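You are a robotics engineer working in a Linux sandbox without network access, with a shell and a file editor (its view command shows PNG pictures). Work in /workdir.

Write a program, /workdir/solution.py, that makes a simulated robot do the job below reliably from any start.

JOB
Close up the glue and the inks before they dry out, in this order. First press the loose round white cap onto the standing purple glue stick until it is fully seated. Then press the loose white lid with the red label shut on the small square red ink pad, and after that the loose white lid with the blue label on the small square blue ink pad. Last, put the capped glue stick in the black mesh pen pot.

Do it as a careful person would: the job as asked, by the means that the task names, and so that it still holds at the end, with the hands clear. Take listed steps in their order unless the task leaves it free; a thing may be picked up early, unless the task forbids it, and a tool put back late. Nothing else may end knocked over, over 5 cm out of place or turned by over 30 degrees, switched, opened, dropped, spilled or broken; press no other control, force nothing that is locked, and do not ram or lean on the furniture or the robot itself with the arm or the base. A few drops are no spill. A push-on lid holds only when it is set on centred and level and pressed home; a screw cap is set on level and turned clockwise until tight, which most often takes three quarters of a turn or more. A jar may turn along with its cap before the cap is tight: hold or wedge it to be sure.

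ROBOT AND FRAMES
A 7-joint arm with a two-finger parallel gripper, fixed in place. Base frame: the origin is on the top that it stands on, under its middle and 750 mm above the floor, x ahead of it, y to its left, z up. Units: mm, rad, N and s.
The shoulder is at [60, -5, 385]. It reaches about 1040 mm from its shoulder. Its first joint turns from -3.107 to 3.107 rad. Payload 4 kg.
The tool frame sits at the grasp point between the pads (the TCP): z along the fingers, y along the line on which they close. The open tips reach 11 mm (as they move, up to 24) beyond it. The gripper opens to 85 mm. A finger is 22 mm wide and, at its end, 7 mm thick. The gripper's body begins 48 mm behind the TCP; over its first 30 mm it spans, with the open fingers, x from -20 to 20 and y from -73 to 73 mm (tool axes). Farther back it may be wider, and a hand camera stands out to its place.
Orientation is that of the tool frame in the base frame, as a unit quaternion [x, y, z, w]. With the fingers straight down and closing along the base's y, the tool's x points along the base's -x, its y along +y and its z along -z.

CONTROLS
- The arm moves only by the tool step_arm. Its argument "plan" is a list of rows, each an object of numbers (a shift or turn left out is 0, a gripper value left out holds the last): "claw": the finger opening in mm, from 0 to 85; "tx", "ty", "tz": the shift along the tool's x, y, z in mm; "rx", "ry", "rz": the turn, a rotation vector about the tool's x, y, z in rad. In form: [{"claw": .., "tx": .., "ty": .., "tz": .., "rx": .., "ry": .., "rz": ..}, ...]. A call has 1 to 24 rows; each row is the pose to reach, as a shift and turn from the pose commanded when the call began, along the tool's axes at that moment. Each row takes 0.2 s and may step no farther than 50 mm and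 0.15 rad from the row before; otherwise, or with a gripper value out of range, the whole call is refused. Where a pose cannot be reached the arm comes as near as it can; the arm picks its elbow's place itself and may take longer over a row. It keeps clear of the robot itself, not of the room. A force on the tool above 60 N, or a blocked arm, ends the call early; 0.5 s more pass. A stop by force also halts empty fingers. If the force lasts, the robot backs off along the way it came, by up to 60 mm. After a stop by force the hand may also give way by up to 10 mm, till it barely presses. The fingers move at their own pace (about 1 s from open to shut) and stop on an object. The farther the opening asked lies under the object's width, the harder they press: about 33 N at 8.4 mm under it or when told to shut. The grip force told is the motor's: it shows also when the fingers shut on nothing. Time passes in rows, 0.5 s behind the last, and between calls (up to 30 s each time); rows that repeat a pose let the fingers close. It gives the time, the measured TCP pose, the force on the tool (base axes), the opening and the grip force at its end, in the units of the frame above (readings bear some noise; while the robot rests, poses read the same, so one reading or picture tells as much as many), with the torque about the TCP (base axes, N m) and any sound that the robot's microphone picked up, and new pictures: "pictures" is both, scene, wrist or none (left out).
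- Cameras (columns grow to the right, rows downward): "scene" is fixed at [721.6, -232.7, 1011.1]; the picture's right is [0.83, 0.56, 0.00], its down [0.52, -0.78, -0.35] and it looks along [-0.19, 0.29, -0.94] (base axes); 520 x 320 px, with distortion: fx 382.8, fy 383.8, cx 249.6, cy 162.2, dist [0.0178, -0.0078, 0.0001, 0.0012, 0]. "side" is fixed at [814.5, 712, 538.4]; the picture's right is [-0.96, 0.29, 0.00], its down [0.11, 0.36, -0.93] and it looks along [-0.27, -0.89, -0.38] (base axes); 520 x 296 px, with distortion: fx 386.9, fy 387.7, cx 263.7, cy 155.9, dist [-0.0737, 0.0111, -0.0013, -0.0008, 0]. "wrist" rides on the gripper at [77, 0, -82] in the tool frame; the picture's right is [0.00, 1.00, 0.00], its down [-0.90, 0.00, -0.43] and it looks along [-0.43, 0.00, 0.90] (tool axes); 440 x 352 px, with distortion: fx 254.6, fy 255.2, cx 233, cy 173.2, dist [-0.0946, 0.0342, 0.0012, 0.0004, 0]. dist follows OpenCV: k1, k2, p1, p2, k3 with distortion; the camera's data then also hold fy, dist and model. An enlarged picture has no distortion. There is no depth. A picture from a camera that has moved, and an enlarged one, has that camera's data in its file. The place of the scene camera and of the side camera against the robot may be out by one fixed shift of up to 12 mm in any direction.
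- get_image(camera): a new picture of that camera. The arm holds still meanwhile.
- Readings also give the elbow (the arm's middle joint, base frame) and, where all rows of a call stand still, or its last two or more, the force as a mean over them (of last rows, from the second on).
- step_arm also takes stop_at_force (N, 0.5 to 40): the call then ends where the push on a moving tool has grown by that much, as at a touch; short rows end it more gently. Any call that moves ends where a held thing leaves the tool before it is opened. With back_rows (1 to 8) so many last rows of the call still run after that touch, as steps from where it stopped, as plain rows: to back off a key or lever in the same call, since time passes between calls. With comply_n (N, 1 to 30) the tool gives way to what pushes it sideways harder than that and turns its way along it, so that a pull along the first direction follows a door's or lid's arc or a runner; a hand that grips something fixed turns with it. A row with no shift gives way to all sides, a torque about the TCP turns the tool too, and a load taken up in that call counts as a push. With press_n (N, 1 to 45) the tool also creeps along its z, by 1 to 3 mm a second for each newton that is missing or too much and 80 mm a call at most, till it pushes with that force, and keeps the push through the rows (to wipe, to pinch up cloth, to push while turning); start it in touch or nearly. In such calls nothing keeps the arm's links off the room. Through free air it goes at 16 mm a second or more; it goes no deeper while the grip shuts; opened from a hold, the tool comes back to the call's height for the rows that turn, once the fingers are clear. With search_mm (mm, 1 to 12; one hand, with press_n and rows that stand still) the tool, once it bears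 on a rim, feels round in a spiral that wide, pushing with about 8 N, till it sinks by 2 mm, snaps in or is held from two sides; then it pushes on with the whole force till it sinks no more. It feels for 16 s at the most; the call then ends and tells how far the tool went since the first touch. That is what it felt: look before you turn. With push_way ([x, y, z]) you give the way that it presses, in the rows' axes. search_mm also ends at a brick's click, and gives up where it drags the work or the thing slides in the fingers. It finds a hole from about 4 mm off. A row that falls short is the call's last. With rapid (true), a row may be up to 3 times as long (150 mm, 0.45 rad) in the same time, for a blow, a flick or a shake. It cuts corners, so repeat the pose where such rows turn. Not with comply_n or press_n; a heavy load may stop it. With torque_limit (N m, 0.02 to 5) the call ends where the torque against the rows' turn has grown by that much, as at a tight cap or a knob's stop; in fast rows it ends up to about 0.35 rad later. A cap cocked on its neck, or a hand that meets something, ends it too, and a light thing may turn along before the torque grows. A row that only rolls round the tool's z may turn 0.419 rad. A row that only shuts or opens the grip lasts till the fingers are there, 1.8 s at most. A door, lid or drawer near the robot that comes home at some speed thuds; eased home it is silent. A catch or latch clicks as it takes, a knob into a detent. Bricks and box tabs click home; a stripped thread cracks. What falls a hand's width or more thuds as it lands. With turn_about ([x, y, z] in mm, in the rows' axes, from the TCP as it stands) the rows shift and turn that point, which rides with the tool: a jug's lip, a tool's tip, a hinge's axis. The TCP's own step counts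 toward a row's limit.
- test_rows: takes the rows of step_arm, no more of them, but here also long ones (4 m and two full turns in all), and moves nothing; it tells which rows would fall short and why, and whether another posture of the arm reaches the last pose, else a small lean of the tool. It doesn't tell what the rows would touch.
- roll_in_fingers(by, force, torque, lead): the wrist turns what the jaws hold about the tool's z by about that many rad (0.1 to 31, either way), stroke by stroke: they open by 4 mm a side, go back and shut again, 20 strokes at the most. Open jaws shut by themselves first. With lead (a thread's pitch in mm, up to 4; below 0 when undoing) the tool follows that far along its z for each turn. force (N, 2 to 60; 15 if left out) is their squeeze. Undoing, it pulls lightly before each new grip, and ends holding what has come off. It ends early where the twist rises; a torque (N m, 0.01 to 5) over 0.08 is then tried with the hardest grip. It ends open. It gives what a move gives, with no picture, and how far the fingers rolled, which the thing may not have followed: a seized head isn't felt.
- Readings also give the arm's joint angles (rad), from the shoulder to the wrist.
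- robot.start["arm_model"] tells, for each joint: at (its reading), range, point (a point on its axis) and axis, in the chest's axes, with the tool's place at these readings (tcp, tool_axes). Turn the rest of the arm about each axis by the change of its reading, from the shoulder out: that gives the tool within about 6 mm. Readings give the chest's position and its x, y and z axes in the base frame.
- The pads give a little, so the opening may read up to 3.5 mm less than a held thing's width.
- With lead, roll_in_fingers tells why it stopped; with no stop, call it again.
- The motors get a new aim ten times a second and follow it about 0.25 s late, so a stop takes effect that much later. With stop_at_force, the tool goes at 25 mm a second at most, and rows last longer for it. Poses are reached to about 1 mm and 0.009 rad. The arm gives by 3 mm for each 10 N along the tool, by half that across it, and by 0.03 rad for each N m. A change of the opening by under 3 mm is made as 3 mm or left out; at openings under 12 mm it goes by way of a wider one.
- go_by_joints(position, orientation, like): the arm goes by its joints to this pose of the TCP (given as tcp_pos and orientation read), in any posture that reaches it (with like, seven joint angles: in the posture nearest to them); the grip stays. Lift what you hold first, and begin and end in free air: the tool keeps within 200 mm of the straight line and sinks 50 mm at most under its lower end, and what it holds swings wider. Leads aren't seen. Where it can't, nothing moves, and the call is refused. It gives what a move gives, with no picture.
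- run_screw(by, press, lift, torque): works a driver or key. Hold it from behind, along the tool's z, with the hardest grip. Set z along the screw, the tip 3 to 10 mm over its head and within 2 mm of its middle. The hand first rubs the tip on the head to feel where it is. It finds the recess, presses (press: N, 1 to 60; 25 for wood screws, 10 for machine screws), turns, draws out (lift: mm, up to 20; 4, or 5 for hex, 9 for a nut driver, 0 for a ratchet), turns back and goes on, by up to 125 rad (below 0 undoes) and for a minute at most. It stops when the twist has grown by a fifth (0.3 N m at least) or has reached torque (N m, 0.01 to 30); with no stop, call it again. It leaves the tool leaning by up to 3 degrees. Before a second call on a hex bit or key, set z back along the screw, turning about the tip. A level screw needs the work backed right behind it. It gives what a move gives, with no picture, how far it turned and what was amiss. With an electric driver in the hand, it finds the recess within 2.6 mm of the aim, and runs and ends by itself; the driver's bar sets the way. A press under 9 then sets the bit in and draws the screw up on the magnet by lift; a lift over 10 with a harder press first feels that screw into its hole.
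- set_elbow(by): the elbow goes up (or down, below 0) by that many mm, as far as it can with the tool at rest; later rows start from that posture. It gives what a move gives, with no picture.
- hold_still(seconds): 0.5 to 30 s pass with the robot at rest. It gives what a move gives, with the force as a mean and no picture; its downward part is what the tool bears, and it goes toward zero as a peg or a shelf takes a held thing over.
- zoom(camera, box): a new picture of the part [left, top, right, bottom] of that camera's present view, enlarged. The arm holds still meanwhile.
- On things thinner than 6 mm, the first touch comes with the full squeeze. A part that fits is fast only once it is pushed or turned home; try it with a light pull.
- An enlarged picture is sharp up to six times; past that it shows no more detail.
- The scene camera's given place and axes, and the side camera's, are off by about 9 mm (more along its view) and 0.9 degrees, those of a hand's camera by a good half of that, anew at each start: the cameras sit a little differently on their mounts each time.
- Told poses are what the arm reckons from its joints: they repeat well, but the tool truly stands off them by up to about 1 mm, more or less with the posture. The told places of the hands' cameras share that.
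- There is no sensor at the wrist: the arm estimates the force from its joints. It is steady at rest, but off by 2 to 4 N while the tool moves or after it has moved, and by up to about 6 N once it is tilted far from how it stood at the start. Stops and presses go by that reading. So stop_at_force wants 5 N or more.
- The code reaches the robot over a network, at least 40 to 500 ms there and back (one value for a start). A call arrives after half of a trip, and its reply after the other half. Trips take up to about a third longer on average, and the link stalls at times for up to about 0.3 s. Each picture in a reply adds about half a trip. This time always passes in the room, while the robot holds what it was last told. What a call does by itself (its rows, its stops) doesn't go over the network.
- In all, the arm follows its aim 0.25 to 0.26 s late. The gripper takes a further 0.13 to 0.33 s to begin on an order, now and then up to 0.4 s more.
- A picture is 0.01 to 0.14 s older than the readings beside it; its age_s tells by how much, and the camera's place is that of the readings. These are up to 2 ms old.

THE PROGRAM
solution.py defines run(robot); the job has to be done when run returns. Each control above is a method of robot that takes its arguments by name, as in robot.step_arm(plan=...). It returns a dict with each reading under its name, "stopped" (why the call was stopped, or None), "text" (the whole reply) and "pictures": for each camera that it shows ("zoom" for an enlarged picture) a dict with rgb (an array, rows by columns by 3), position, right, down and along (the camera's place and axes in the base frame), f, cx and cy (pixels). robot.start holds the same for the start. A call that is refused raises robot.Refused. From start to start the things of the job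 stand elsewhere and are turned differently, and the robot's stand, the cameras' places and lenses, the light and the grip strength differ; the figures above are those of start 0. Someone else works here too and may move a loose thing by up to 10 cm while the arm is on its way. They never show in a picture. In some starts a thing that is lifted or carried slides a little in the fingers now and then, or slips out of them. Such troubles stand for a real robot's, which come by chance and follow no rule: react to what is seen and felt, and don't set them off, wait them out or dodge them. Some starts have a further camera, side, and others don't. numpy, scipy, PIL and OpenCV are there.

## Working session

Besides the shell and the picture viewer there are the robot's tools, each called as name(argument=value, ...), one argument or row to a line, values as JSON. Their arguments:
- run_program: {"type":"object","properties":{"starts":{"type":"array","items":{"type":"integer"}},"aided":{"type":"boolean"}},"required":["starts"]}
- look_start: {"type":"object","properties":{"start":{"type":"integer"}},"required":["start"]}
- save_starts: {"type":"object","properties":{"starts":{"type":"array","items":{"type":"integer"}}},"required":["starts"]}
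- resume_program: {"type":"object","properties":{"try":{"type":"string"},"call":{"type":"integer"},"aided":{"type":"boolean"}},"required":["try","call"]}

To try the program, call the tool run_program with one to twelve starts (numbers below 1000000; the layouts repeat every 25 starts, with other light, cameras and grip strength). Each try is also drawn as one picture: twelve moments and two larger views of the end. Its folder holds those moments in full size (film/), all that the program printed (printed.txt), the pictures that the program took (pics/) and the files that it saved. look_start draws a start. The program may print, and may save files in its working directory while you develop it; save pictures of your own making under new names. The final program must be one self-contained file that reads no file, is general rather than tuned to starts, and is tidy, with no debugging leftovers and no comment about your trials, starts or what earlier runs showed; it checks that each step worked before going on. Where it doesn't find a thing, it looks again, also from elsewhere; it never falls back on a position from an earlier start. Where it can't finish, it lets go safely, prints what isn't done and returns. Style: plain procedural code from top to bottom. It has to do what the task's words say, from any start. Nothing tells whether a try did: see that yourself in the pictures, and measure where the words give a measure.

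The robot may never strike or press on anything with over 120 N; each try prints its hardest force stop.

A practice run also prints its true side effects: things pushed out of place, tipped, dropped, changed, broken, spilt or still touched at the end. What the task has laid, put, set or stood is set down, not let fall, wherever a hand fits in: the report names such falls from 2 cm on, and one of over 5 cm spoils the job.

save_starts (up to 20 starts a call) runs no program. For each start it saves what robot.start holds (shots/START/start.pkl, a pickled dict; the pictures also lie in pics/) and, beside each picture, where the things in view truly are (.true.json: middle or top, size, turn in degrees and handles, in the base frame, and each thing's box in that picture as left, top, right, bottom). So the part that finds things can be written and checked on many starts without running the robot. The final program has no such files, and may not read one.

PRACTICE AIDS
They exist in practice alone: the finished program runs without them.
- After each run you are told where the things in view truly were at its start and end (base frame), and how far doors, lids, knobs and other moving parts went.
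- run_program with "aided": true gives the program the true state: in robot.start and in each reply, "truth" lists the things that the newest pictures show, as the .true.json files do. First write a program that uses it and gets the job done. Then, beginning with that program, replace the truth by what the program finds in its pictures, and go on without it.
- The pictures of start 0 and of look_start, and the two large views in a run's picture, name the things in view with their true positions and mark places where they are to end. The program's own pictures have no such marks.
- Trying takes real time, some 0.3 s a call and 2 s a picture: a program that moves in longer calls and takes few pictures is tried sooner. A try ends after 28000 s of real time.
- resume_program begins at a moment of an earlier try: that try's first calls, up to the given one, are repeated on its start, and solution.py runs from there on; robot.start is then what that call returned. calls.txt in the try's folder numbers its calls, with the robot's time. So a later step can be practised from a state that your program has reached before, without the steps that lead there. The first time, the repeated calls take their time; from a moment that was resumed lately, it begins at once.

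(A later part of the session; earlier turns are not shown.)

run_program(
  starts=[63,52,39,53,61,57,59,60],
)

```text
start 63: the program ran to its end; ended at 328 s after 235 calls; force stops 0; side effects: none; picture: runs/029_start63/film.png
truly, at the start (base frame, mm): purple glue stick middle [552.0, -160.0, 44.0], turned -152.0 degrees; red ink pad middle [699.0, -149.0, 10.0], turned -139.0 degrees; blue ink pad middle [589.0, 31.0, 10.0], turned -125.0 degrees; pen pot middle [1019.0, -69.0, 49.0], turned -31.0 degrees; black ink pad middle [397.0, -380.0, 11.0], turned 161.0 degrees; dog stamp middle [499.0, -372.0, 19.0], turned -180.0 degrees; black ink pad lid middle [397.0, -380.0, 6.0], turned 161.0 degrees; large acrylic block middle [497.0, -373.0, 9.0], turned 0.0 degrees; small acrylic block middle [480.0, -286.0, 12.0], turned -175.0 degrees; paw stamp middle [475.0, -533.0, 19.0], turned 180.0 degrees; long acrylic block middle [390.0, -536.0, 9.0], turned 174.0 degrees; square acrylic block middle [475.0, -532.0, 9.0], turned 0.0 degrees; bone stamp middle [227.0, -390.0, 6.0], turned -180.0 degrees; stamp case lid middle [185.0, -369.0, 16.0], turned to -0.0 degrees (shut 0.0, open 178.0); red ink pad lid middle [330.0, -150.0, 6.0], turned -180.0 degrees; stamp case middle [185.0, -367.0, 5.0], turned -180.0 degrees
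truly, at the end (base frame, mm): purple glue stick middle [1020.0, -70.0, 48.0], turned -171.0 degrees; red ink pad middle [698.0, -150.0, 10.0], turned -135.0 degrees; blue ink pad middle [589.0, 30.0, 10.0], turned -125.0 degrees; pen pot middle [1019.0, -69.0, 49.0], turned -31.0 degrees; purple glue stick cap middle [1020.0, -70.0, 87.0], turned 101.0 degrees; red ink pad lid middle [698.0, -150.0, 18.0], turned 131.0 degrees; stamping platform lid middle [1040.0, -245.0, 14.0], turned to -0.3 degrees (shut 0.0, open 180.0); stamping platform middle [1040.0, -249.0, 9.0], turned 180.0 degrees; woof word stamp middle [1035.0, -265.0, 10.0], turned 0.0 degrees; blue ink pad lid middle [589.0, 30.0, 18.0], turned 145.0 degrees; cream card middle [1230.0, -190.0, 0.0], its own corners [[1280.0, -149.0, 0.0], [1175.0, -157.0, 0.0], [1180.0, -231.0, 0.0], [1285.0, -223.0, 0.0]], 100% lying open; white card scrap middle [611.0, -283.0, 0.0], its own corners [[665.0, -241.0, 0.0], [557.0, -241.0, 0.0], [556.0, -325.0, 0.0], [664.0, -325.0, 0.0]], 100% lying open; kraft card offcut middle [960.0, -425.0, 0.0], its own corners [[1000.0, -431.0, 0.0], [945.0, -388.0, 0.0], [920.0, -419.0, 0.0], [975.0, -462.0, 0.0]], 100% lying open
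truly, parts that move: stamp case lid turns from 0 (shut) to 178 (open) degrees: -0 at the start, -0 to -0 on the way, -0 at the end; stamping platform lid turns from 0 (shut) to 180 (open) degrees: -0.3 at the start, -0.3 to -0.3 on the way, -0.3 at the end
The job is done.

start 52: the program ran to its end; ended at 289 s after 197 calls; force stops 0; side effects: none; picture: runs/029_start52/film.png
truly, at the start (base frame, mm): purple glue stick middle [372.0, 45.0, 44.0], turned -101.0 degrees; red ink pad middle [977.0, 95.0, 10.0], turned -171.0 degrees; blue ink pad middle [793.0, -97.0, 10.0], turned 120.0 degrees; pen pot middle [280.0, 45.0, 49.0], turned -40.0 degrees; purple glue stick cap middle [640.0, 100.0, 15.0], turned 0.0 degrees
truly, at the end (base frame, mm): purple glue stick middle [279.0, 46.0, 48.0], turned -102.0 degrees; red ink pad middle [978.0, 95.0, 10.0], turned -171.0 degrees; blue ink pad middle [793.0, -98.0, 10.0], turned 120.0 degrees; pen pot middle [280.0, 45.0, 49.0], turned -40.0 degrees; purple glue stick cap middle [279.0, 46.0, 87.0], turned -5.0 degrees; stamping platform lid middle [160.0, 245.0, 14.0], turned to -0.3 degrees (shut 0.0, open 180.0); stamping platform middle [160.0, 249.0, 9.0], turned 0.0 degrees; woof word stamp middle [165.0, 265.0, 10.0], turned 180.0 degrees; cream card middle [-30.0, 190.0, 0.0], its own corners [[-80.0, 149.0, 0.0], [25.0, 157.0, 0.0], [20.0, 231.0, 0.0], [-85.0, 223.0, 0.0]], 100% lying open; white card scrap middle [589.0, 283.0, 0.0], its own corners [[535.0, 241.0, 0.0], [643.0, 241.0, 0.0], [644.0, 325.0, 0.0], [536.0, 325.0, 0.0]], 100% lying open
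truly, parts that move: stamping platform lid turns from 0 (shut) to 180 (open) degrees: -0.3 at the start, -0.3 to -0.3 on the way, -0.3 at the end; stamp case lid turns from 0 (shut) to 178 (open) degrees: -0 at the start, -0 to -0 on the way, -0 at the end; mister pump head slides from 0 (shut) to 5 (open) mm: -0 at the start, -0 to -0 on the way, -0 at the end
The job is done.

start 39: the program ran to its end; ended at 232 s after 184 calls; force stops 0; side effects: none; picture: runs/029_start39/film.png
truly, at the start (base frame, mm): purple glue stick middle [340.0, 227.0, 44.0], turned 166.0 degrees; red ink pad middle [712.0, 170.0, 10.0], turned 13.0 degrees; blue ink pad middle [914.0, -90.0, 10.0], turned 42.0 degrees; pen pot middle [331.0, 113.0, 49.0], turned -40.0 degrees; purple glue stick cap middle [640.0, 100.0, 15.0], turned 0.0 degrees
truly, at the end (base frame, mm): purple glue stick middle [330.0, 113.0, 48.0], turned 150.0 degrees; red ink pad middle [713.0, 169.0, 10.0], turned 13.0 degrees; blue ink pad middle [915.0, -90.0, 10.0], turned 42.0 degrees; pen pot middle [331.0, 113.0, 49.0], turned -40.0 degrees; purple glue stick cap middle [330.0, 113.0, 87.0], turned 14.0 degrees; stamping platform lid middle [160.0, 245.0, 14.0], turned to -0.3 degrees (shut 0.0, open 180.0); woof word stamp middle [165.0, 265.0, 10.0], turned 180.0 degrees; stamping platform middle [160.0, 249.0, 9.0], turned 0.0 degrees; white card scrap middle [589.0, 283.0, 0.0], its own corners [[535.0, 241.0, 0.0], [643.0, 241.0, 0.0], [644.0, 325.0, 0.0], [536.0, 325.0, 0.0]], 100% lying open; kraft card offcut middle [240.0, 425.0, 0.0], its own corners [[200.0, 431.0, 0.0], [255.0, 388.0, 0.0], [280.0, 419.0, 0.0], [225.0, 462.0, 0.0]], 100% lying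 open; red ink pad lid middle [713.0, 169.0, 18.0], turned 13.0 degrees
truly, parts that move: stamping platform lid turns from 0 (shut) to 180 (open) degrees: -0.3 at the start, -0.3 to -0.3 on the way, -0.3 at the end; stamp case lid turns from 0 (shut) to 178 (open) degrees: -0 at the start, -0 to -0 on the way, -0 at the end
The job is done.

start 53: the program ran to its end; ended at 283 s after 189 calls; force stops 0; side effects: none; picture: runs/029_start53/film.png
truly, at the start (base frame, mm): purple glue stick middle [787.0, 84.0, 44.0], turned -33.0 degrees; red ink pad middle [437.0, 40.0, 10.0], turned -168.0 degrees; blue ink pad middle [563.0, 108.0, 10.0], turned 103.0 degrees; pen pot middle [798.0, -384.0, 49.0], turned 129.0 degrees; blue ink pad lid middle [340.0, -10.0, 6.0], turned 180.0 degrees; purple glue stick cap middle [560.0, -100.0, 15.0], turned 180.0 degrees
truly, at the end (base frame, mm): purple glue stick middle [799.0, -385.0, 48.0], turned -64.0 degrees; red ink pad middle [437.0, 40.0, 10.0], turned -168.0 degrees; blue ink pad middle [563.0, 108.0, 10.0], turned 103.0 degrees; pen pot middle [798.0, -384.0, 49.0], turned 129.0 degrees; purple glue stick cap middle [799.0, -385.0, 87.0], turned 166.0 degrees; white card scrap middle [610.0, -283.0, 0.0], its own corners [[665.0, -242.0, 0.0], [557.0, -241.0, 0.0], [556.0, -325.0, 0.0], [664.0, -326.0, 0.0]], 100% lying open; brown ink pad lid middle [662.0, -522.0, 18.0], turned -147.0 degrees; dog stamp middle [498.0, -372.0, 19.0], turned 180.0 degrees; brown ink pad middle [662.0, -522.0, 10.0], turned -147.0 degrees; large acrylic block middle [497.0, -373.0, 9.0], turned 0.0 degrees; small acrylic block middle [480.0, -286.0, 12.0], turned -175.0 degrees;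 gold ink pad lid middle [572.0, -556.0, 18.0], turned 159.0 degrees; gold ink pad middle [572.0, -556.0, 10.0], turned 159.0 degrees; kraft card offcut middle [960.0, -425.0, 0.0], its own corners [[1000.0, -431.0, 0.0], [945.0, -388.0, 0.0], [920.0, -420.0, 0.0], [975.0, -463.0, 0.0]], 100% lying open; paw stamp middle [475.0, -533.0, 19.0], turned 180.0 degrees; square acrylic block middle [475.0, -532.0, 9.0], turned 0.0 degrees
truly, parts that move: stamp case lid turns from 0 (shut) to 178 (open) degrees: -0 at the start, -0 to -0 on the way, -0 at the end; stamping platform lid turns from 0 (shut) to 180 (open) degrees: -0.3 at the start, -0.3 to -0.3 on the way, -0.3 at the end
The job is done.

start 61: the program ran to its end; ended at 242 s after 192 calls; force stops 0; side effects: none; picture: runs/029_start61/film.png
truly, at the start (base frame, mm): purple glue stick middle [377.0, 260.0, 44.0], turned -19.0 degrees; red ink pad middle [720.0, -45.0, 10.0], turned 149.0 degrees; blue ink pad middle [966.0, 34.0, 10.0], turned -80.0 degrees; pen pot middle [400.0, 117.0, 49.0], turned -43.0 degrees; purple glue stick cap middle [640.0, 100.0, 15.0], turned 0.0 degrees; white card scrap middle [589.0, 283.0, 0.0], its own corners [[535.0, 241.0, 0.0], [643.0, 241.0, 0.0], [644.0, 325.0, 0.0], [536.0, 325.0, 0.0]], 100% lying open
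truly, at the end (base frame, mm): purple glue stick middle [401.0, 118.0, 48.0], turned -50.0 degrees; red ink pad middle [721.0, -46.0, 10.0], turned 149.0 degrees; blue ink pad middle [966.0, 35.0, 10.0], turned -79.0 degrees; pen pot middle [400.0, 117.0, 49.0], turned -43.0 degrees; purple glue stick cap middle [401.0, 118.0, 87.0], turned -1.0 degrees; white card scrap middle [589.0, 283.0, 0.0], its own corners [[535.0, 241.0, 0.0], [643.0, 241.0, 0.0], [644.0, 325.0, 0.0], [536.0, 325.0, 0.0]], 100% lying open; stamping platform lid middle [160.0, 245.0, 14.0], turned to -0.3 degrees (shut 0.0, open 180.0); woof word stamp middle [165.0, 265.0, 10.0], turned 180.0 degrees; stamping platform middle [160.0, 249.0, 9.0], turned 0.0 degrees; red ink pad lid middle [721.0, -46.0, 18.0], turned -31.0 degrees; small acrylic block middle [720.0, 286.0, 12.0], turned 5.0 degrees; kraft card offcut middle [240.0, 425.0, 0.0], its own corners [[200.0, 431.0, 0.0], [255.0, 388.0, 0.0], [280.0, 419.0, 0.0], [225.0, 462.0, 0.0]], 100% lying open; dog stamp middle [701.0, 372.0, 19.0], turned 0.0 degrees; large acrylic block middle [703.0, 373.0, 9.0], turned -180.0 degrees
truly, parts that move: stamping platform lid turns from 0 (shut) to 180 (open) degrees: -0.3 at the start, -0.3 to -0.3 on the way, -0.3 at the end; stamp case lid turns from 0 (shut) to 178 (open) degrees: -0 at the start, -0 to -0 on the way, -0 at the end; mister pump head slides from 0 (shut) to 5 (open) mm: -0 at the start, -0 to -0 on the way, -0 at the end
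The job is done.

start 57: the program ran to its end; ended at 208 s after 171 calls; force stops 0; side effects: none; picture: runs/029_start57/film.png
truly, at the start (base frame, mm): purple glue stick middle [342.0, -287.0, 44.0], turned -123.0 degrees; red ink pad middle [193.0, -599.0, 10.0], turned -61.0 degrees; blue ink pad middle [164.0, -426.0, 10.0], turned 120.0 degrees; pen pot middle [-2.0, -225.0, 49.0], turned 127.0 degrees; small acrylic block middle [286.0, -520.0, 12.0], turned -85.0 degrees; white card scrap middle [283.0, -389.0, 0.0], its own corners [[241.0, -335.0, 0.0], [241.0, -443.0, 0.0], [325.0, -444.0, 0.0], [325.0, -336.0, 0.0]], 100% lying open; purple glue stick cap middle [100.0, -440.0, 15.0], turned -90.0 degrees; dog stamp middle [372.0, -502.0, 19.0], turned -90.0 degrees; large acrylic block middle [373.0, -503.0, 9.0], turned 90.0 degrees; black ink pad middle [379.0, -603.0, 11.0], turned -109.0 degrees; black ink pad lid middle [379.0, -603.0, 6.0], turned -109.0 degrees; red ink pad lid middle [150.0, -670.0, 6.0], turned -90.0 degrees; brown ink pad lid middle [522.0, -338.0, 18.0], turned -57.0 degrees; brown ink pad middle [522.0, -338.0, 10.0], turned -57.0 degrees; paw stamp middle [533.0, -525.0, 19.0], turned -90.0 degrees
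truly, at the end (base frame, mm): purple glue stick middle [-2.0, -224.0, 48.0], turned 178.0 degrees; red ink pad middle [192.0, -599.0, 10.0], turned -61.0 degrees; blue ink pad middle [164.0, -427.0, 10.0], turned 120.0 degrees; pen pot middle [-2.0, -225.0, 49.0], turned 127.0 degrees; purple glue stick cap middle [-2.0, -224.0, 87.0], turned -45.0 degrees; blue ink pad lid middle [164.0, -427.0, 18.0], turned -60.0 degrees; white card scrap middle [283.0, -389.0, 0.0], its own corners [[241.0, -335.0, 0.0], [241.0, -443.0, 0.0], [325.0, -444.0, 0.0], [325.0, -336.0, 0.0]], 100% lying open
truly, parts that move: stamp case lid turns from 0 (shut) to 178 (open) degrees: -0 at the start, -0 to -0 on the way, -0 at the end; stamping platform lid turns from 0 (shut) to 180 (open) degrees: -0.3 at the start, -0.3 to -0.3 on the way, -0.3 at the end
The job is done.

start 59: the program ran to its end; ended at 237 s after 170 calls; force stops 0; side effects: none; picture: runs/029_start59/film.png
truly, at the start (base frame, mm): purple glue stick middle [480.0, -66.0, 44.0], turned -19.0 degrees; red ink pad middle [370.0, -31.0, 10.0], turned -159.0 degrees; blue ink pad middle [316.0, 58.0, 10.0], turned 104.0 degrees; pen pot middle [212.0, 177.0, 49.0], turned 1.0 degrees; small acrylic block middle [470.0, 286.0, 12.0], turned 5.0 degrees; dog stamp middle [451.0, 372.0, 19.0], turned 0.0 degrees; large acrylic block middle [453.0, 373.0, 9.0], turned -180.0 degrees; black ink pad middle [553.0, 380.0, 11.0], turned -19.0 degrees; purple glue stick cap middle [390.0, 100.0, 15.0], turned 0.0 degrees; black ink pad lid middle [553.0, 380.0, 6.0], turned -19.0 degrees; white card scrap middle [339.0, 283.0, 0.0], its own corners [[285.0, 241.0, 0.0], [393.0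, 241.0, 0.0], [394.0, 325.0, 0.0], [286.0, 325.0, 0.0]], 100% lying open; red ink pad lid middle [620.0, 150.0, 6.0], turned 0.0 degrees
truly, at the end (base frame, mm): purple glue stick middle [211.0, 176.0, 48.0], turned 41.0 degrees; red ink pad middle [370.0, -32.0, 10.0], turned -159.0 degrees; blue ink pad middle [317.0, 59.0, 10.0], turned 104.0 degrees; pen pot middle [212.0, 177.0, 49.0], turned 1.0 degrees; purple glue stick cap middle [211.0, 176.0, 87.0], turned 31.0 degrees; blue ink pad lid middle [317.0, 59.0, 18.0], turned 14.0 degrees; white card scrap middle [339.0, 283.0, 0.0], its own corners [[285.0, 241.0, 0.0], [393.0, 241.0, 0.0], [394.0, 325.0, 0.0], [286.0, 325.0, 0.0]], 100% lying open; small acrylic block middle [470.0, 286.0, 12.0], turned 5.0 degrees; red ink pad lid middle [370.0, -32.0, 18.0], turned 21.0 degrees; dog stamp middle [451.0, 372.0, 19.0], turned 0.0 degrees; large acrylic block middle [453.0, 373.0, 9.0], turned -180.0 degrees; stamping platform lid middle [-90.0, 245.0, 14.0], turned to -0.3 degrees (shut 0.0, open 180.0); woof word stamp middle [-85.0, 265.0, 10.0], turned 180.0 degrees; brown ink pad lid middle [288.0, 522.0, 18.0], turned 33.0 degrees; stamping platform middle [-90.0, 249.0, 9.0], turned 0.0 degrees; brown ink pad middle [288.0, 522.0, 10.0], turned 33.0 degrees
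truly, parts that move: stamping platform lid turns from 0 (shut) to 180 (open) degrees: -0.3 at the start, -0.3 to -0.3 on the way, -0.3 at the end; stamp case lid turns from 0 (shut) to 178 (open) degrees: -0 at the start, -0 to -0 on the way, -0 at the end
The job is done.

start 60: the program ran to its end; ended at 295 s after 214 calls; force stops 0; side effects: none; picture: runs/029_start60/film.png
truly, at the start (base frame, mm): purple glue stick middle [417.0, 351.0, 44.0], turned 82.0 degrees; red ink pad middle [286.0, 518.0, 10.0], turned -144.0 degrees; blue ink pad middle [431.0, 433.0, 10.0], turned -29.0 degrees; pen pot middle [72.0, 283.0, 49.0], turned 75.0 degrees; purple glue stick cap middle [276.0, 417.0, 15.0], turned 45.0 degrees; small acrylic block middle [201.0, 606.0, 12.0], turned 50.0 degrees; white card scrap middle [111.0, 511.0, 0.0], its own corners [[102.0, 443.0, 0.0], [178.0, 519.0, 0.0], [119.0, 579.0, 0.0], [43.0, 503.0, 0.0]], 100% lying open; dog stamp middle [127.0, 653.0, 19.0], turned 45.0 degrees; red ink pad lid middle [403.0, 615.0, 6.0], turned 45.0 degrees; large acrylic block middle [127.0, 655.0, 9.0], turned -135.0 degrees; blue ink pad lid middle [495.0, 509.0, 6.0], turned 45.0 degrees; black ink pad middle [194.0, 730.0, 11.0], turned 26.0 degrees; black ink pad lid middle [194.0, 730.0, 6.0], turned 26.0 degrees
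truly, at the end (base frame, mm): purple glue stick middle [71.0, 332.0, 48.0], turned 157.0 degrees; red ink pad middle [286.0, 518.0, 10.0], turned -144.0 degrees; blue ink pad middle [430.0, 434.0, 10.0], turned -29.0 degrees; pen pot middle [72.0, 331.0, 49.0], turned 74.0 degrees; purple glue stick cap middle [71.0, 332.0, 87.0], turned 105.0 degrees; white card scrap middle [111.0, 511.0, 0.0], its own corners [[102.0, 443.0, 0.0], [178.0, 519.0, 0.0], [119.0, 579.0, 0.0], [43.0, 503.0, 0.0]], 100% lying open; red ink pad lid middle [286.0, 518.0, 18.0], turned 36.0 degrees; small acrylic block middle [201.0, 606.0, 12.0], turned 50.0 degrees; stamping platform lid middle [-166.0, 180.0, 14.0], turned to -0.3 degrees (shut 0.0, open 180.0); woof word stamp middle [-177.0, 198.0, 10.0], turned -135.0 degrees; dog stamp middle [127.0, 653.0, 19.0], turned 45.0 degrees; stamping platform middle [-169.0, 183.0, 9.0], turned 45.0 degrees; large acrylic block middle [127.0, 655.0, 9.0], turned -135.0 degrees; kraft card offcut middle [-237.0, 364.0, 0.0], its own corners [[-269.0, 340.0, 0.0], [-200.0, 349.0, 0.0], [-205.0, 388.0, 0.0], [-274.0, 380.0, 0.0]], 100% lying open; brown ink pad lid middle [-95.0, 643.0, 18.0], turned 78.0 degrees; brown ink pad middle [-95.0, 643.0, 10.0], turned 78.0 degrees
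truly, parts that move: stamping platform lid turns from 0 (shut) to 180 (open) degrees: -0.3 at the start, -0.3 to -0.3 on the way, -0.3 at the end; stamp case lid turns from 0 (shut) to 178 (open) degrees: -0 at the start, -0 to -0 on the way, -0 at the end
The job is done.
```

```bash
cd /workdir && python3 summ.py "029*"; grep -n "pot" runs/029_start60/out.txt | cut -c1-170
```

```text
029_start39 cal 0.98 | init visits 7 F0 gbj0 | cap aim2 tk1 pr1 F38 | red  aim1 tk1 pr1 F29 | blue aim1 tk1 pr1 F16 | pot aim1 tk1 pr0 F0
    low: {'pot': 0.6, 'stick': 0.7, 'blue pad': 0.66, 'blue lid': 0.9, 'red pad': 0.69, 'red lid': 0.87, 'cap': 0.79, 'capped stick': 0.8}
029_start52 cal 0.98 | init visits 7 F0 gbj0 | cap aim1 tk1 pr1 F27 | red  aim1 tk1 pr1 F20 | blue aim1 tk1 pr1 F21 | pot aim1 tk1 pr0 F0
    low: {'pot': 0.67, 'blue pad': 0.72, 'blue lid': 0.93, 'red pad': 0.68, 'red lid': 0.93, 'cap': 0.85, 'stick': 0.83, 'capped stick': 0.9}
029_start53 cal 0.97 | init visits 7 F0 gbj0 | cap aim1 tk1 pr1 F25 | red  aim1 tk1 pr1 F31 | blue aim1 tk1 pr1 F22 | pot aim1 tk1 pr0 F0
    low: {'pot': 0.7, 'stick': 0.69, 'blue pad': 0.69, 'blue lid': 0.84, 'red pad': 0.71, 'red lid': 0.86, 'cap': 0.87, 'capped stick': 0.81}
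029_start57 cal 0.97 | init visits 7 F0 gbj0 | cap aim1 tk1 pr1 F32 | red  aim1 tk1 pr1 F24 | blue aim1 tk1 pr1 F35 | pot aim1 tk1 pr0 F0
    low: {'pot': 0.57, 'stick': 0.81, 'blue pad': 0.61, 'blue lid': 0.88, 'red pad': 0.68, 'red lid': 0.85, 'cap': 0.82, 'capped stick': 0.87}
029_start59 cal 0.97 | init visits 7 F0 gbj0 | cap aim1 tk1 pr1 F25 | red  aim1 tk1 pr1 F29 | blue aim1 tk1 pr1 F24 | pot aim1 tk1 pr0 F0
    low: {'pot': 0.55, 'stick': 0.79, 'blue pad': 0.61, 'blue lid': 0.88, 'red pad': 0.66, 'red lid': 0.86, 'cap': 0.79, 'capped stick': 0.87}
029_start60 cal 0.96 | init visits 7 F0 gbj0 | cap aim5 tk1 pr1 F20 | red  aim1 tk1 pr1 F25 | blue aim1 tk1 pr1 F23 | pot aim2 tk1 pr0 F0
    low: {'pot': 0.52, 'stick': 0.71, 'blue pad': 0.52, 'blue lid': 0.88, 'red pad': 0.5, 'red lid': 0.89, 'cap': 0.73, 'capped stick': 0.51}
029_start61 cal 0.98 | init visits 7 F0 gbj0 | cap aim1 tk1 pr1 F28 | red  aim2 tk1 pr1 F26 | blue aim1 tk1 pr1 F22 | pot aim1 tk1 pr0 F0
    low: {'pot': 0.46, 'stick': 0.73, 'blue pad': 0.6, 'blue lid': 0.87, 'red pad': 0.62, 'red lid': 0.86, 'cap': 0.71, 'capped stick': 0.75}
029_start63 cal 0.99 | init visits 7 F0 gbj0 | cap aim7 tk1 pr1 F26 | red  aim1 tk1 pr1 F22 | blue aim1 tk1 pr1 F23 | pot aim1 tk1 pr0 F0
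    low: {'pot': 0.65, 'stick': 0.8, 'blue pad': 0.76, 'blue lid': 0.85, 'red pad': 0.73, 'red lid': 0.86, 'cap': 0.81, 'capped stick': 0.82}
4:  #4 fit pot F 0.45 c0.67 [ 66.1 298.8   0.1] up1.00 yaw0
18:  visit pot
19:    #42 rec pot | 0.48 [ 72.  285.1   0. ] up1.00 yaw-0
20:    #43 fit pot W 0.54 c0.66 [ 72.2 283.1   0.3] up1.00 yaw-0
209:  visit pot
210:    #136 rec pot | 0.45 [ 72.1 282.6  -0.2] up1.00 yaw-0
211:    #137 fit pot W 0.58 c0.72 [ 72.1 283.3   0.3] up1.00 yaw0
212:    #138 fit pot W 0.71 c0.72 [ 72.1 283.5   0.5] up1.00 yaw-0
226:      #145 fit pot W 0.64 c0.95 [ 72.4 283.6   0.8] up1.00 yaw-0
227:      #146 fit pot W 0.65 c0.95 [ 72.4 283.6   0.8] up1.00 yaw-0
231:    visit pot
232:      #148 rec pot | 0.53 [ 72.1 332.1  -0.2] up1.00 yaw-0 | 0.15 [ 25.7 176.7  -0. ] up1.00 yaw0
233:      #149 fit pot W 0.52 c0.72 [ 71.8 330.6   0.1] up1.00 yaw0
234:      #150 fit pot W 0.21 c0.15 [ 69.6 284.    0.7] up1.00 yaw-0
235:      #151 fit pot W 0.08 c0.16 [ 72.6 283.6   0.9] up1.00 yaw-0
236:      #152 fit pot W 0.14 c0.16 [ 72.6 283.6   0.9] up1.00 yaw-0
237:      #153 rec pot
240:      #154 fit pot W 0.68 c1.00 [ 71.4 330.9   0.1] up1.00 yaw-0
241:      #155 fit pot W 0.68 c1.00 [ 71.4 330.9   0.1] up1.00 yaw-0
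252:  stick_in_pot 
253:   -> stick_in_pot True
```

View /workdir/runs/029_start60/film.png

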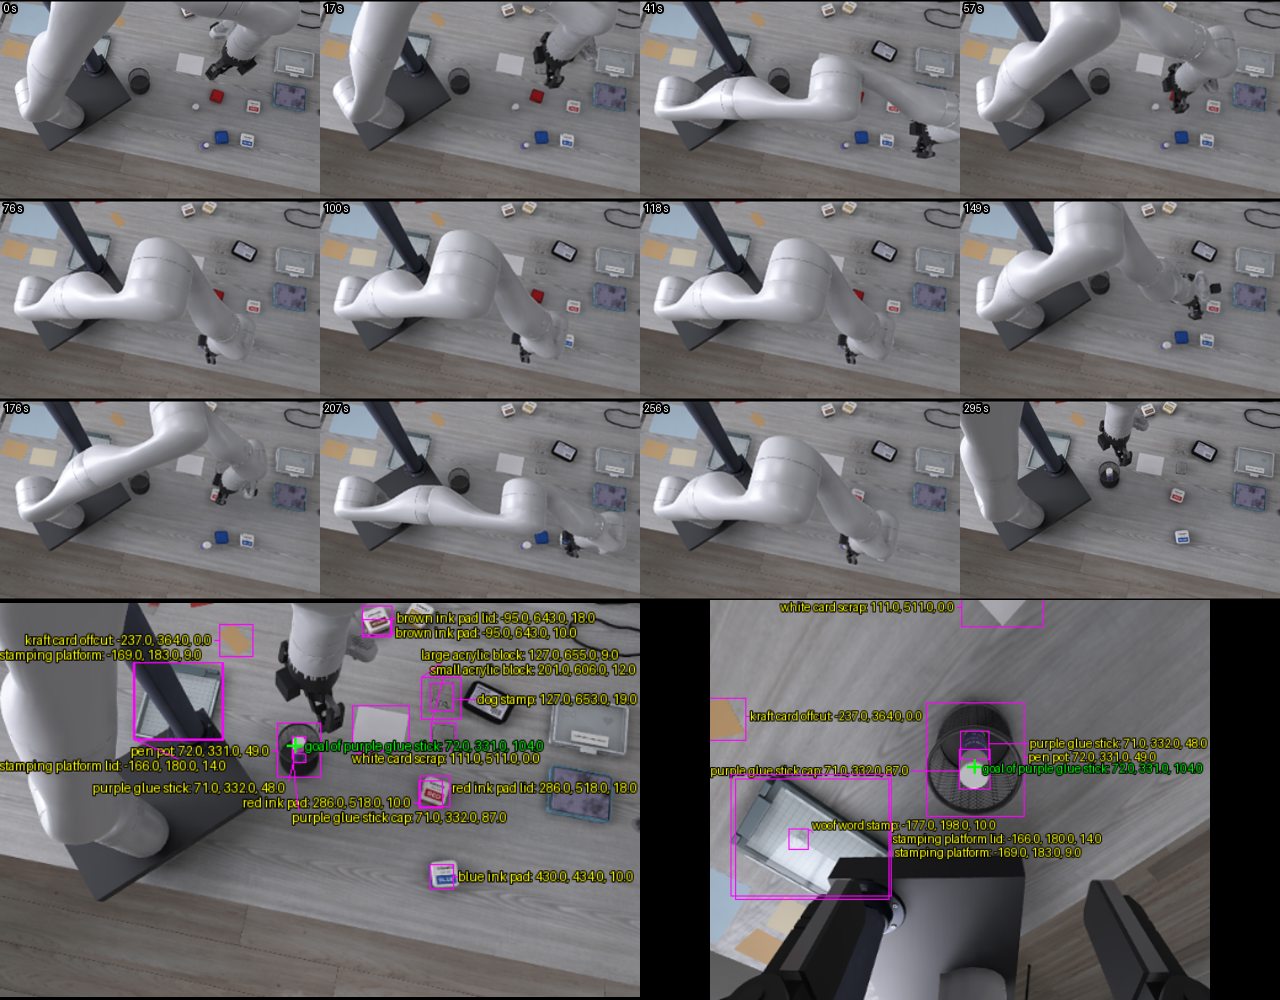

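```bash
cd /workdir && sed -n 218,256p runs/029_start60/out.txt | cut -c1-170; tail -32 runs/029_start60/joints.txt | cut -c1-200; tail -45 runs/029_start60/calls.txt | cut -c1-200
```

```text
   -> visit True
  take capped stick [418.3 352.8  99.7] up-1.00 yaw45 swing[0. 0.] twist-0 w25
    #143 fit capped stick W 0.67 c0.91 [418.6 352.8   0.4] up1.00 yaw0
    #144 fit capped stick W 0.69 c0.91 [418.6 352.8   0.4] up1.00 yaw0
    step {'stop_at_force': 7} [418.2 352.5  99.4] F [0.8 1.1 1.8] heard: snap 
   -> take True 24.4
  set_on_base 
    aim_at_base 
      #145 fit pot W 0.64 c0.95 [ 72.4 283.6   0.8] up1.00 yaw-0
      #146 fit pot W 0.65 c0.95 [ 72.4 283.6   0.8] up1.00 yaw-0
      #147 fit capped stick W 0.51 c0.66 [ 72.9 273.   94.3] up0.99 yaw44
      grip True [-10.65  -0.13   9.46] [-0.1 -8.6 -0. ] 24.4
     -> aim_at_base None
    visit pot
      #148 rec pot | 0.53 [ 72.1 332.1  -0.2] up1.00 yaw-0 | 0.15 [ 25.7 176.7  -0. ] up1.00 yaw0
      #149 fit pot W 0.52 c0.72 [ 71.8 330.6   0.1] up1.00 yaw0
      #150 fit pot W 0.21 c0.15 [ 69.6 284.    0.7] up1.00 yaw-0
      #151 fit pot W 0.08 c0.16 [ 72.6 283.6   0.9] up1.00 yaw-0
      #152 fit pot W 0.14 c0.16 [ 72.6 283.6   0.9] up1.00 yaw-0
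      #153 rec pot
     -> visit True
    aim_at_base 
      #154 fit pot W 0.68 c1.00 [ 71.4 330.9   0.1] up1.00 yaw-0
      #155 fit pot W 0.68 c1.00 [ 71.4 330.9   0.1] up1.00 yaw-0
      #156 fit capped stick W 0.64 c0.74 [ 65.6 340.1 101. ] up0.99 yaw75
      grip True [ 9.08 -0.33  3.66] [0.2 8.  0. ] 24.4
      #157 fit capped stick W 0.84 c0.98 [ 72.6 328.5 102.3] up1.00 yaw75
      grip True [-2.09 -0.29  0.51] [ 0.2 -1.   0. ] 24.4
     -> aim_at_base [ 70.9 331.6 117.2] up-1.00 yaw120 swing[0. 2.] twist-31
    line_up [-0.46  0.48 -0.1 ]
     -> line_up [-0.46  0.48 -0.1 ]
    step {'stop_at_force': 7} [ 70.3 332.4 118. ] F [0.3 1.6 1. ]  stopped in row 24: the force on the tool changed by as much as was asked; the commanded pose now lie
    let_go 
   -> set_on_base True
  stick_in_pot 
   -> stick_in_pot True
 -> stow_stick True
set_aside 
189 [430.6 434.5  40.4] swing[ 0. -0.] twist-11 [ 0.85  1.06 -0.02  1.37  0.02  0.71  0.18] | [ 0.86  1.06  0.    1.37 -0.    0.71  0.19] blue lid
189 [431.  434.8  40.4] swing[ 0. -0.] twist-11 [ 0.85  1.07 -0.02  1.37  0.02  0.71  0.18] | [ 0.86  1.07  0.    1.37 -0.    0.71  0.19] blue lid
190 [431.5 435.6  36.5] swing[ 0. -0.] twist-11 [ 0.85  1.07 -0.02  1.36  0.02  0.71  0.18] | [ 0.86  1.07  0.    1.36 -0.    0.71  0.19] blue lid
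192 [431.1 434.1  81.7] swing[ 1. -0.] twist-11 [ 0.84  0.99 -0.03  1.37  0.02  0.78  0.18] | [ 0.86  0.99  0.    1.37 -0.02  0.78  0.21] 
196 [431.6 434.  141.2] swing[ 1. -0.] twist-11 [ 0.84  0.9  -0.03  1.36  0.02  0.89  0.18] | [ 0.86  0.89  0.    1.36 -0.02  0.9   0.21] 
196 [429.9 434.2 140.3] swing[-0. -0.] twist0 [ 0.88  0.89  0.02  1.36 -0.02  0.89  0.01] | [ 0.87  0.89  0.    1.36  0.    0.89 -0.01] 
196 [430.9 433.6  60.2] swing[-0.  0.] twist0 [ 0.87  1.02  0.02  1.39 -0.02  0.73  0.01] | [ 0.86  1.02  0.    1.39  0.    0.73 -0.  ] 
198 [431.3 434.   49.8] swing[-0.  0.] twist0 [ 0.87  1.04  0.02  1.38 -0.02  0.71  0.01] | [ 0.86  1.04  0.    1.38  0.    0.71 -0.  ] 
199 [431.8 434.5  49.6] swing[-0.  0.] twist0 [ 0.87  1.04  0.02  1.38 -0.02  0.71  0.01] | [ 0.86  1.04  0.    1.38  0.    0.71 -0.  ] 
199 [431.7 434.5  49.5] swing[-0.  0.] twist0 [ 0.87  1.04  0.02  1.38 -0.02  0.71  0.01] | [ 0.86  1.04  0.    1.38  0.01  0.71 -0.01] 
200 [431.8 434.7  49.3] swing[-0.  0.] twist0 [ 0.87  1.04  0.02  1.38 -0.02  0.71  0.01] | [ 0.87  1.04  0.    1.38  0.01  0.71 -0.01] 
201 [431.8 434.4  48.1] swing[-0.  0.] twist0 [ 0.87  1.04  0.02  1.39 -0.02  0.7   0.01] | [ 0.86  1.05  0.    1.38  0.    0.7  -0.  ] 
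202 [431.9 434.5  48. ] swing[-0.  1.] twist0 [ 0.87  1.04  0.02  1.38 -0.02  0.7   0.01] | [ 0.87  1.05  0.    1.39  0.01  0.7  -0.01] 
203 [431.2 433.5  66.1] swing[-0.  0.] twist0 [ 0.87  1.01  0.02  1.39 -0.02  0.74  0.01] | [ 0.86  1.01  0.    1.39  0.    0.74 -0.  ] 
203 [430.9 433.4 110.7] swing[-0.  0.] twist0 [ 0.87  0.93  0.01  1.39 -0.01  0.81  0.01] | [ 0.86  0.94  0.    1.39  0.    0.81 -0.  ] 
209 [431.1 433.7 140.9] swing[-0.  0.] twist0 [ 0.87  0.89  0.01  1.37 -0.01  0.88  0.01] | [ 0.86  0.89  0.    1.37  0.    0.88 -0.  ] 
209 [ 73.8 302.2 256.7] swing[-0. -5.] twist-0 [ 1.31  0.28 -0.26  2.1   0.09  0.86 -0.1 ] | [1.53 0.27 0.   2.11 0.   0.85 0.  ] 
214 [432.6 365.3 254.1] swing[-0. -5.] twist-0 [ 0.81  0.7   0.07  1.34 -0.04  1.19  0.04] | [0.78 0.7  0.   1.34 0.   1.19 0.  ] 
219 [418.3 352.7 144.4] swing[-0.  0.] twist0 [ 0.81  0.76  0.05  1.65 -0.05  0.72  0.04] | [ 0.78  0.77  0.    1.65  0.    0.72 -0.  ] 
221 [418.1 352.4 135.9] swing[0. 0.] twist0 [ 0.81  0.78  0.05  1.65 -0.05  0.71  0.04] | [ 0.78  0.78  0.    1.65 -0.    0.71 -0.  ] 
221 [418.2 352.5  99.4] swing[0. 0.] twist0 [ 0.8   0.85  0.04  1.66 -0.05  0.63  0.04] | [ 0.78  0.85  0.    1.66 -0.    0.63 -0.  ] 
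225 [ 71.5 227.4 210.7] swing[0. 0.] twist-2 [ 1.34  0.2  -0.19  2.46  0.07  0.49 -0.02] | [ 1.51  0.19  0.    2.47 -0.02  0.48  0.06] capped stick
227 [ 72.6 284.6 203.2] swing[-0. -0.] twist-2 [ 1.39  0.32 -0.17  2.3   0.12  0.53 -0.1 ] | [1.53 0.31 0.   2.31 0.01 0.52 0.01] capped stick
231 [ 72.7 299.  269.2] swing[ -0. -15.] twist-0 [ 1.38  0.36 -0.19  1.95  0.07  1.09 -0.08] | [ 1.53  0.35  0.    1.95  0.    1.09 -0.  ] capped stick
239 [107.5 269.1 219.6] swing[6. 6.] twist-40 [ 0.9   0.23 -0.42  2.4  -0.03  0.43  0.8 ] | [ 1.27  0.2   0.    2.42 -0.26  0.44  1.04] capped stick
241 [ 73.9 326.4 213.1] swing[5. 8.] twist-32 [ 1.16  0.32 -0.33  2.29  0.03  0.42  0.58] | [ 1.44  0.3   0.    2.3  -0.23  0.43  0.85] capped stick
243 [ 71.4 331.4 215.6] swing[-0.  0.] twist-31 [ 1.35  0.37 -0.24  2.15  0.15  0.63  0.39] | [1.54 0.35 0.   2.16 0.   0.62 0.54] capped stick
246 [ 70.4 332.1 213.1] swing[0. 2.] twist-32 [ 1.33  0.36 -0.25  2.18  0.15  0.59  0.41] | [ 1.53  0.35  0.    2.18 -0.01  0.58  0.57] capped stick
248 [ 70.3 332.4 118. ] swing[0. 2.] twist-32 [ 1.45  0.61 -0.12  2.26  0.26  0.24  0.3 ] | [ 1.53  0.61  0.    2.27 -0.02  0.23  0.58] capped stick
250 [ 70.3 330.3 163.6] swing[0. 2.] twist-32 [ 1.38  0.48 -0.2   2.24  0.23  0.4   0.33] | [ 1.54  0.47  0.    2.25 -0.01  0.39  0.57] 
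252 [ 73.3 350.5 254.7] swing[-0. -5.] twist-0 [ 1.4   0.37 -0.17  1.96  0.08  0.91 -0.07] | [1.53 0.36 0.   1.96 0.   0.9  0.  ] 
255 [ 73.1 350.4 254.9] swing[-0. -5.] twist-0 [ 1.4   0.37 -0.17  1.96  0.08  0.91 -0.07] | [1.54 0.36 0.   1.96 0.   0.91 0.  ] 
170 224.7 s step_arm
171 225.9 s step_arm
172 227.2 s step_arm
173 228.9 s step_arm
174 229.8 s step_arm
175 230.9 s step_arm
176 231.8 s step_arm
177 232.9 s step_arm
178 234.0 s step_arm
179 236.1 s step_arm
180 237.8 s step_arm
181 238.1 s zoom
182 239.4 s step_arm
183 242.2 s step_arm
184 242.5 s get_image
185 242.9 s zoom
186 246.6 s step_arm
187 246.9 s get_image
188 247.4 s zoom
189 256.3 s step_arm
190 256.7 s zoom
191 257.9 s step_arm
192 260.4 s step_arm
193 262.6 s step_arm
194 268.0 s step_arm
195 268.3 s zoom
196 269.8 s step_arm
197 270.1 s zoom
198 272.5 s step_arm
199 272.8 s get_image
200 273.3 s zoom
201 273.8 s zoom
202 277.1 s step_arm
203 277.4 s zoom
204 279.1 s step_arm
205 279.4 s zoom
206 281.1 s step_arm
207 281.4 s zoom
208 283.0 s step_arm
209 288.8 s step_arm
210 290.1 s step_arm
211 291.4 s step_arm
212 293.5 s step_arm
213 293.7 s zoom
214 294.9 s step_arm
```

```bash
cd /workdir && for r in 60 63; do echo == $r; sed -n '/^close cap/,/^close red/p' runs/029_start$r/out.txt | cut -c1-150 | sed -n '1,200p' | grep -vE "rec |line_up \["; done
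```

```text
== 60
close cap
  visit stick
    #69 fit stick W 0.70 c0.93 [418.1 351.6   0.4] up1.00 yaw-0
    #70 fit stick W 0.73 c0.92 [418.1 351.7   0.5] up1.00 yaw0
   -> visit True
  visit cap
    #74 fit cap W 0.88 c1.00 [276.1 418.1   0.3] up1.00 yaw0
    #75 fit cap W 0.88 c1.00 [276.1 418.1   0.3] up1.00 yaw-0
   -> visit True
  take cap [276.1 418.   31.7] up-1.00 yaw63 swing[0. 0.] twist-0 w25
    #76 fit cap W 0.83 c1.00 [275.9 417.6   0.4] up1.00 yaw0
    #77 fit cap W 0.83 c1.00 [275.9 417.6   0.4] up1.00 yaw0
    step {'stop_at_force': 7} [276.4 418.2  32.5] F [0.1 0.7 1.4]  
   -> take True 24.8
  set_on_base 
    aim_at_base 
      #78 fit stick W 0.74 c0.90 [417.7 351.2   0.7] up1.00 yaw1
      #79 fit stick W 0.77 c0.90 [417.7 351.2   0.7] up1.00 yaw1
      #80 fit cap W 0.75 c0.73 [417.1 351.2  94.3] up1.00 yaw-15
      grip True [-0.79  0.02  0.16] [ 0. -0. -0.] 24.8
     -> aim_at_base [418.7 352.2 100.8] up-1.00 yaw47 swing[ 0. -0.] twist-3
    step {'stop_at_force': 7} [418.9 352.4 114.7] F [0.2 0.7 0.6]  stopped in row 5: the force on the tool changed by as much as was asked; the comman
    aim_at_base 
      #81 fit stick W 0.75 c0.91 [417.6 351.3   0.6] up1.00 yaw1
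      #82 fit stick W 0.77 c0.91 [417.6 351.3   0.6] up1.00 yaw1
      #83 fit cap W 0.80 c0.74 [418.3 352.3  94. ] up1.00 yaw-15
      grip True [ 0.15  0.   -0.08] [ 0.   0.1 -0. ] 24.8
     -> aim_at_base [418.5 352.3 100.7] up-1.00 yaw47 swing[ 0. -0.] twist-3
    step {'stop_at_force': 7} [419.  352.5 114.8] F [0.  0.1 2.6]  stopped in row 6: the force on the tool changed by as much as was asked; the comman
    aim_at_base 
      #84 fit stick W 0.73 c0.91 [417.5 351.2   0.5] up1.00 yaw1
      #85 fit stick W 0.76 c0.91 [417.5 351.2   0.5] up1.00 yaw1
      #86 fit cap W 0.73 c0.68 [417.3 351.   93.9] up1.00 yaw-15
      grip True [-0.13  0.01  0.1 ] [-0.  -0.1  0. ] 24.8
     -> aim_at_base [418.5 352.3 100.6] up-1.00 yaw47 swing[ 0. -0.] twist-3
    step {'stop_at_force': 7} [419.1 352.5 114.7] F [1.4 1.2 2.2]  stopped in row 6: the force on the tool changed by as much as was asked; the comman
    aim_at_base 
      #87 fit stick W 0.73 c0.92 [417.7 351.2   0.6] up1.00 yaw1
      #88 fit stick W 0.76 c0.92 [417.7 351.2   0.6] up1.00 yaw1
      #89 fit cap W 0.73 c0.72 [417.2 351.5  94.4] up1.00 yaw-15
      grip True [ 0.01  0.   -0.01] [ 0. -0. -0.] 24.8
     -> aim_at_base [418.7 352.3 100.7] up-1.00 yaw47 swing[ 0. -0.] twist-3
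    step {'stop_at_force': 7} [420.  352.8 114.8] F [-1.1  0.7  1.7]  stopped in row 6: the force on the tool changed by as much as was asked; the com
    aim_at_base 
      #90 fit stick W 0.73 c0.90 [417.8 351.1   0.5] up1.00 yaw1
      #91 fit stick W 0.76 c0.90 [417.8 351.1   0.5] up1.00 yaw1
      #92 fit cap W 0.74 c0.70 [417.  351.5  94.1] up1.00 yaw-15
      grip True [-0.02 -0.03  0.04] [ 0.  0. -0.] 24.8
     -> aim_at_base [418.9 352.2 100.7] up-1.00 yaw47 swing[ 0. -0.] twist-3
    step {'stop_at_force': 7} [418.6 352.8 101.9] F [0.4 0.5 3.1]  stopped in row 14: the force on the tool changed by as much as was asked; the comma
    let_go 
   -> set_on_base True
  press_home cap
    #93 fit cap W 0.76 c1.00 [418.  352.1  69.7] up1.00 yaw-14
    #94 fit cap W 0.76 c1.00 [418.  352.1  69.7] up1.00 yaw-14
    step {'stop_at_force': 7} [418.9 353.1 122.7] F [-0.2 -0.1  1.7]  stopped in row 3: the force on the tool changed by as much as was asked; the com
    step {} [419.3 353.6 122.3] F [-1.3 -0.6 11.6]  
    step {} [419.1 353.4 121.5] F [-0.3 -1.3 14.8] heard: snap 
    step {} [419.3 353.6 121.4] F [-1.1 -1.9 20.4] heard: snap 
    #95 fit cap W 0.86 c1.00 [418.3 352.5  68.6] up1.00 yaw-12
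    #96 fit cap W 0.86 c1.00 [418.3 352.5  68.6] up1.00 yaw-12
   -> press_home True
 -> close True
close red lid
== 63
close cap
  visit stick
    #76 fit stick W 0.86 c1.00 [ 552.5 -161.1    0.4] up1.00 yaw-0
    #77 fit stick W 0.87 c1.00 [ 552.5 -161.2    0.6] up1.00 yaw-0
   -> visit True
  visit cap
    #81 fit cap W 0.96 c1.00 [ 560.2 -100.9    0.2] up1.00 yaw0
    #82 fit cap W 0.96 c1.00 [ 560.2 -101.     0.2] up1.00 yaw0
   -> visit True
  take cap [ 560.2 -100.9   31.6] up-1.00 yaw49 swing[-0.  0.] twist-60 w25
    #83 fit cap W 0.90 c1.00 [ 560.5 -100.4    0.5] up1.00 yaw1
    #84 fit cap W 0.90 c1.00 [ 560.5 -100.4    0.5] up1.00 yaw1
    step {'stop_at_force': 7} [ 560.9 -100.4   32.3] F [-1.3 -0.3  0.4]  
   -> take True 24.9
  set_on_base 
    aim_at_base 
      #85 fit stick W 0.80 c0.99 [ 552.6 -160.6    0.9] up1.00 yaw0
      #86 fit stick W 0.80 c0.99 [ 552.6 -160.6    0.9] up1.00 yaw0
      #87 fit cap W 0.89 c0.83 [ 552.4 -161.5   94.7] up1.00 yaw-60
      grip True [ 0.14 -0.02  0.49] [ 0.1  0.2 -0. ] 24.9
     -> aim_at_base [ 552.3 -160.5  101.2] up-1.00 yaw-12 swing[-0. -0.] twist-6
    step {'stop_at_force': 7} [ 553.1 -160.4  114.3] F [ 0.3 -2.5  1.1]  stopped in row 7: the force on the tool changed by as much as was asked; the 
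    aim_at_base 
      #88 fit stick W 0.83 c1.00 [ 552.5 -161.     1.1] up1.00 yaw-0
      #89 fit stick W 0.83 c1.00 [ 552.5 -161.     1.1] up1.00 yaw-0
      #90 fit cap W 0.81 c0.89 [ 552.2 -161.7   94.8] up1.00 yaw-60
      grip True [ 0.02 -0.02 -0.05] [ 0.1 -0.  -0. ] 24.9
     -> aim_at_base [ 552.2 -160.8  101.2] up-1.00 yaw-12 swing[-0. -0.] twist-6
    step {'stop_at_force': 7} [ 552.9 -161.1  114.3] F [ 1.3 -2.1  2.5]  stopped in row 7: the force on the tool changed by as much as was asked; the 
    aim_at_base 
      #91 fit stick W 0.82 c0.99 [ 552.7 -160.8    1.1] up1.00 yaw-0
      #92 fit stick W 0.83 c0.99 [ 552.7 -160.8    1.1] up1.00 yaw-0
      #93 fit cap W 0.88 c0.84 [ 552.1 -161.6   95. ] up1.00 yaw-60
      grip True [-0.02 -0.01 -0.  ] [ 0. -0.  0.] 24.9
     -> aim_at_base [ 552.5 -160.7  101.3] up-1.00 yaw-12 swing[-0. -0.] twist-6
    step {'stop_at_force': 7} [ 553.1 -160.5  114.1] F [ 1.6 -0.9  0.9]  stopped in row 7: the force on the tool changed by as much as was asked; the 
    aim_at_base 
      #94 fit stick W 0.80 c1.00 [ 552.8 -160.8    1.2] up1.00 yaw-0
      #95 fit stick W 0.80 c1.00 [ 552.8 -160.8    1.2] up1.00 yaw-0
      #96 fit cap W 0.83 c0.85 [ 553.9 -161.5   95.1] up1.00 yaw-60
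      grip True [-0.   -0.    0.02] [-0.  0.  0.] 24.9
     -> aim_at_base [ 552.6 -160.6  101.4] up-1.00 yaw-12 swing[-0. -0.] twist-6
    step {'stop_at_force': 7} [ 553.  -159.9  114.5] F [0.2 0.6 2.3]  stopped in row 6: the force on the tool changed by as much as was asked; the com
    aim_at_base 
      #97 fit stick W 0.81 c1.00 [ 552.8 -160.9    1.2] up1.00 yaw-1
      #98 fit stick W 0.81 c1.00 [ 552.8 -160.9    1.2] up1.00 yaw-1
      #99 fit cap W 0.83 c0.89 [ 553.7 -161.4   95.7] up1.00 yaw-60
      grip True [-0.03  0.01  0.  ] [-0.  -0.1  0. ] 24.9
     -> aim_at_base [ 552.5 -160.8  101.4] up-1.00 yaw-12 swing[-0. -0.] twist-6
    step {'stop_at_force': 7} [ 552.  -160.9  114.3] F [-0.3 -2.5 -0.5]  stopped in row 8: the force on the tool changed by as much as was asked; the 
    aim_at_base 
      #100 fit stick W 0.83 c0.99 [ 553.  -161.     1.2] up1.00 yaw-1
      #101 fit stick W 0.83 c0.99 [ 553.  -161.     1.2] up1.00 yaw-1
      #102 fit cap W 0.89 c0.88 [ 554.2 -161.8   94.5] up1.00 yaw-60
      grip True [ 0.03  0.02 -0.05] [-0. -0.  0.] 24.9
     -> aim_at_base [ 552.7 -160.9  101.4] up-1.00 yaw-12 swing[-0. -0.] twist-6
    step {'stop_at_force': 7} [ 554.1 -161.5  114.2] F [ 0.7 -2.6 -0.4]  stopped in row 7: the force on the tool changed by as much as was asked; the 
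    aim_at_base 
      #103 fit stick W 0.82 c1.00 [ 552.8 -161.     1.1] up1.00 yaw-1
      #104 fit stick W 0.82 c1.00 [ 552.8 -161.     1.1] up1.00 yaw-1
      #105 fit cap W 0.85 c0.79 [ 552.6 -161.1   94.9] up1.00 yaw-60
      grip True [ 0.    0.02 -0.01] [-0.1 -0.   0. ] 24.9
     -> aim_at_base [ 552.5 -160.9  101.2] up-1.00 yaw-12 swing[-0. -0.] twist-6
    step {'stop_at_force': 7} [ 552.8 -160.4  101.9] F [-0.6 -1.7  2.6]  stopped in row 14: the force on the tool changed by as much as was asked; the
    let_go 
   -> set_on_base True
  press_home cap
    #106 fit cap W 0.87 c1.00 [ 553.2 -161.4   69.9] up1.00 yaw-58
    #107 fit cap W 0.87 c1.00 [ 553.2 -161.4   69.9] up1.00 yaw-58
    step {'stop_at_force': 7} [ 553.6 -160.8  122.4] F [ 1.1 -0.4  2.7]  stopped in row 3: the force on the tool changed by as much as was asked; the 
    step {} [ 554.  -161.   121.9] F [-0.9  0.3 12.5]  
    step {} [ 554.5 -161.3  122. ] F [-0.8  0.7 17.4]  
    step {} [ 554.1 -161.3  120.8] F [-1.5 -0.8 21.1] heard: snap 
    step {} [ 554.2 -161.4  120.8] F [-2.2 -0.6 26.1] heard: snap 
    #108 fit cap W 0.94 c1.00 [ 553.4 -161.7   68.8] up1.00 yaw-57
    #109 fit cap W 0.94 c1.00 [ 553.4 -161.7   68.8] up1.00 yaw-57
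   -> press_home True
 -> close True
close red lid
```

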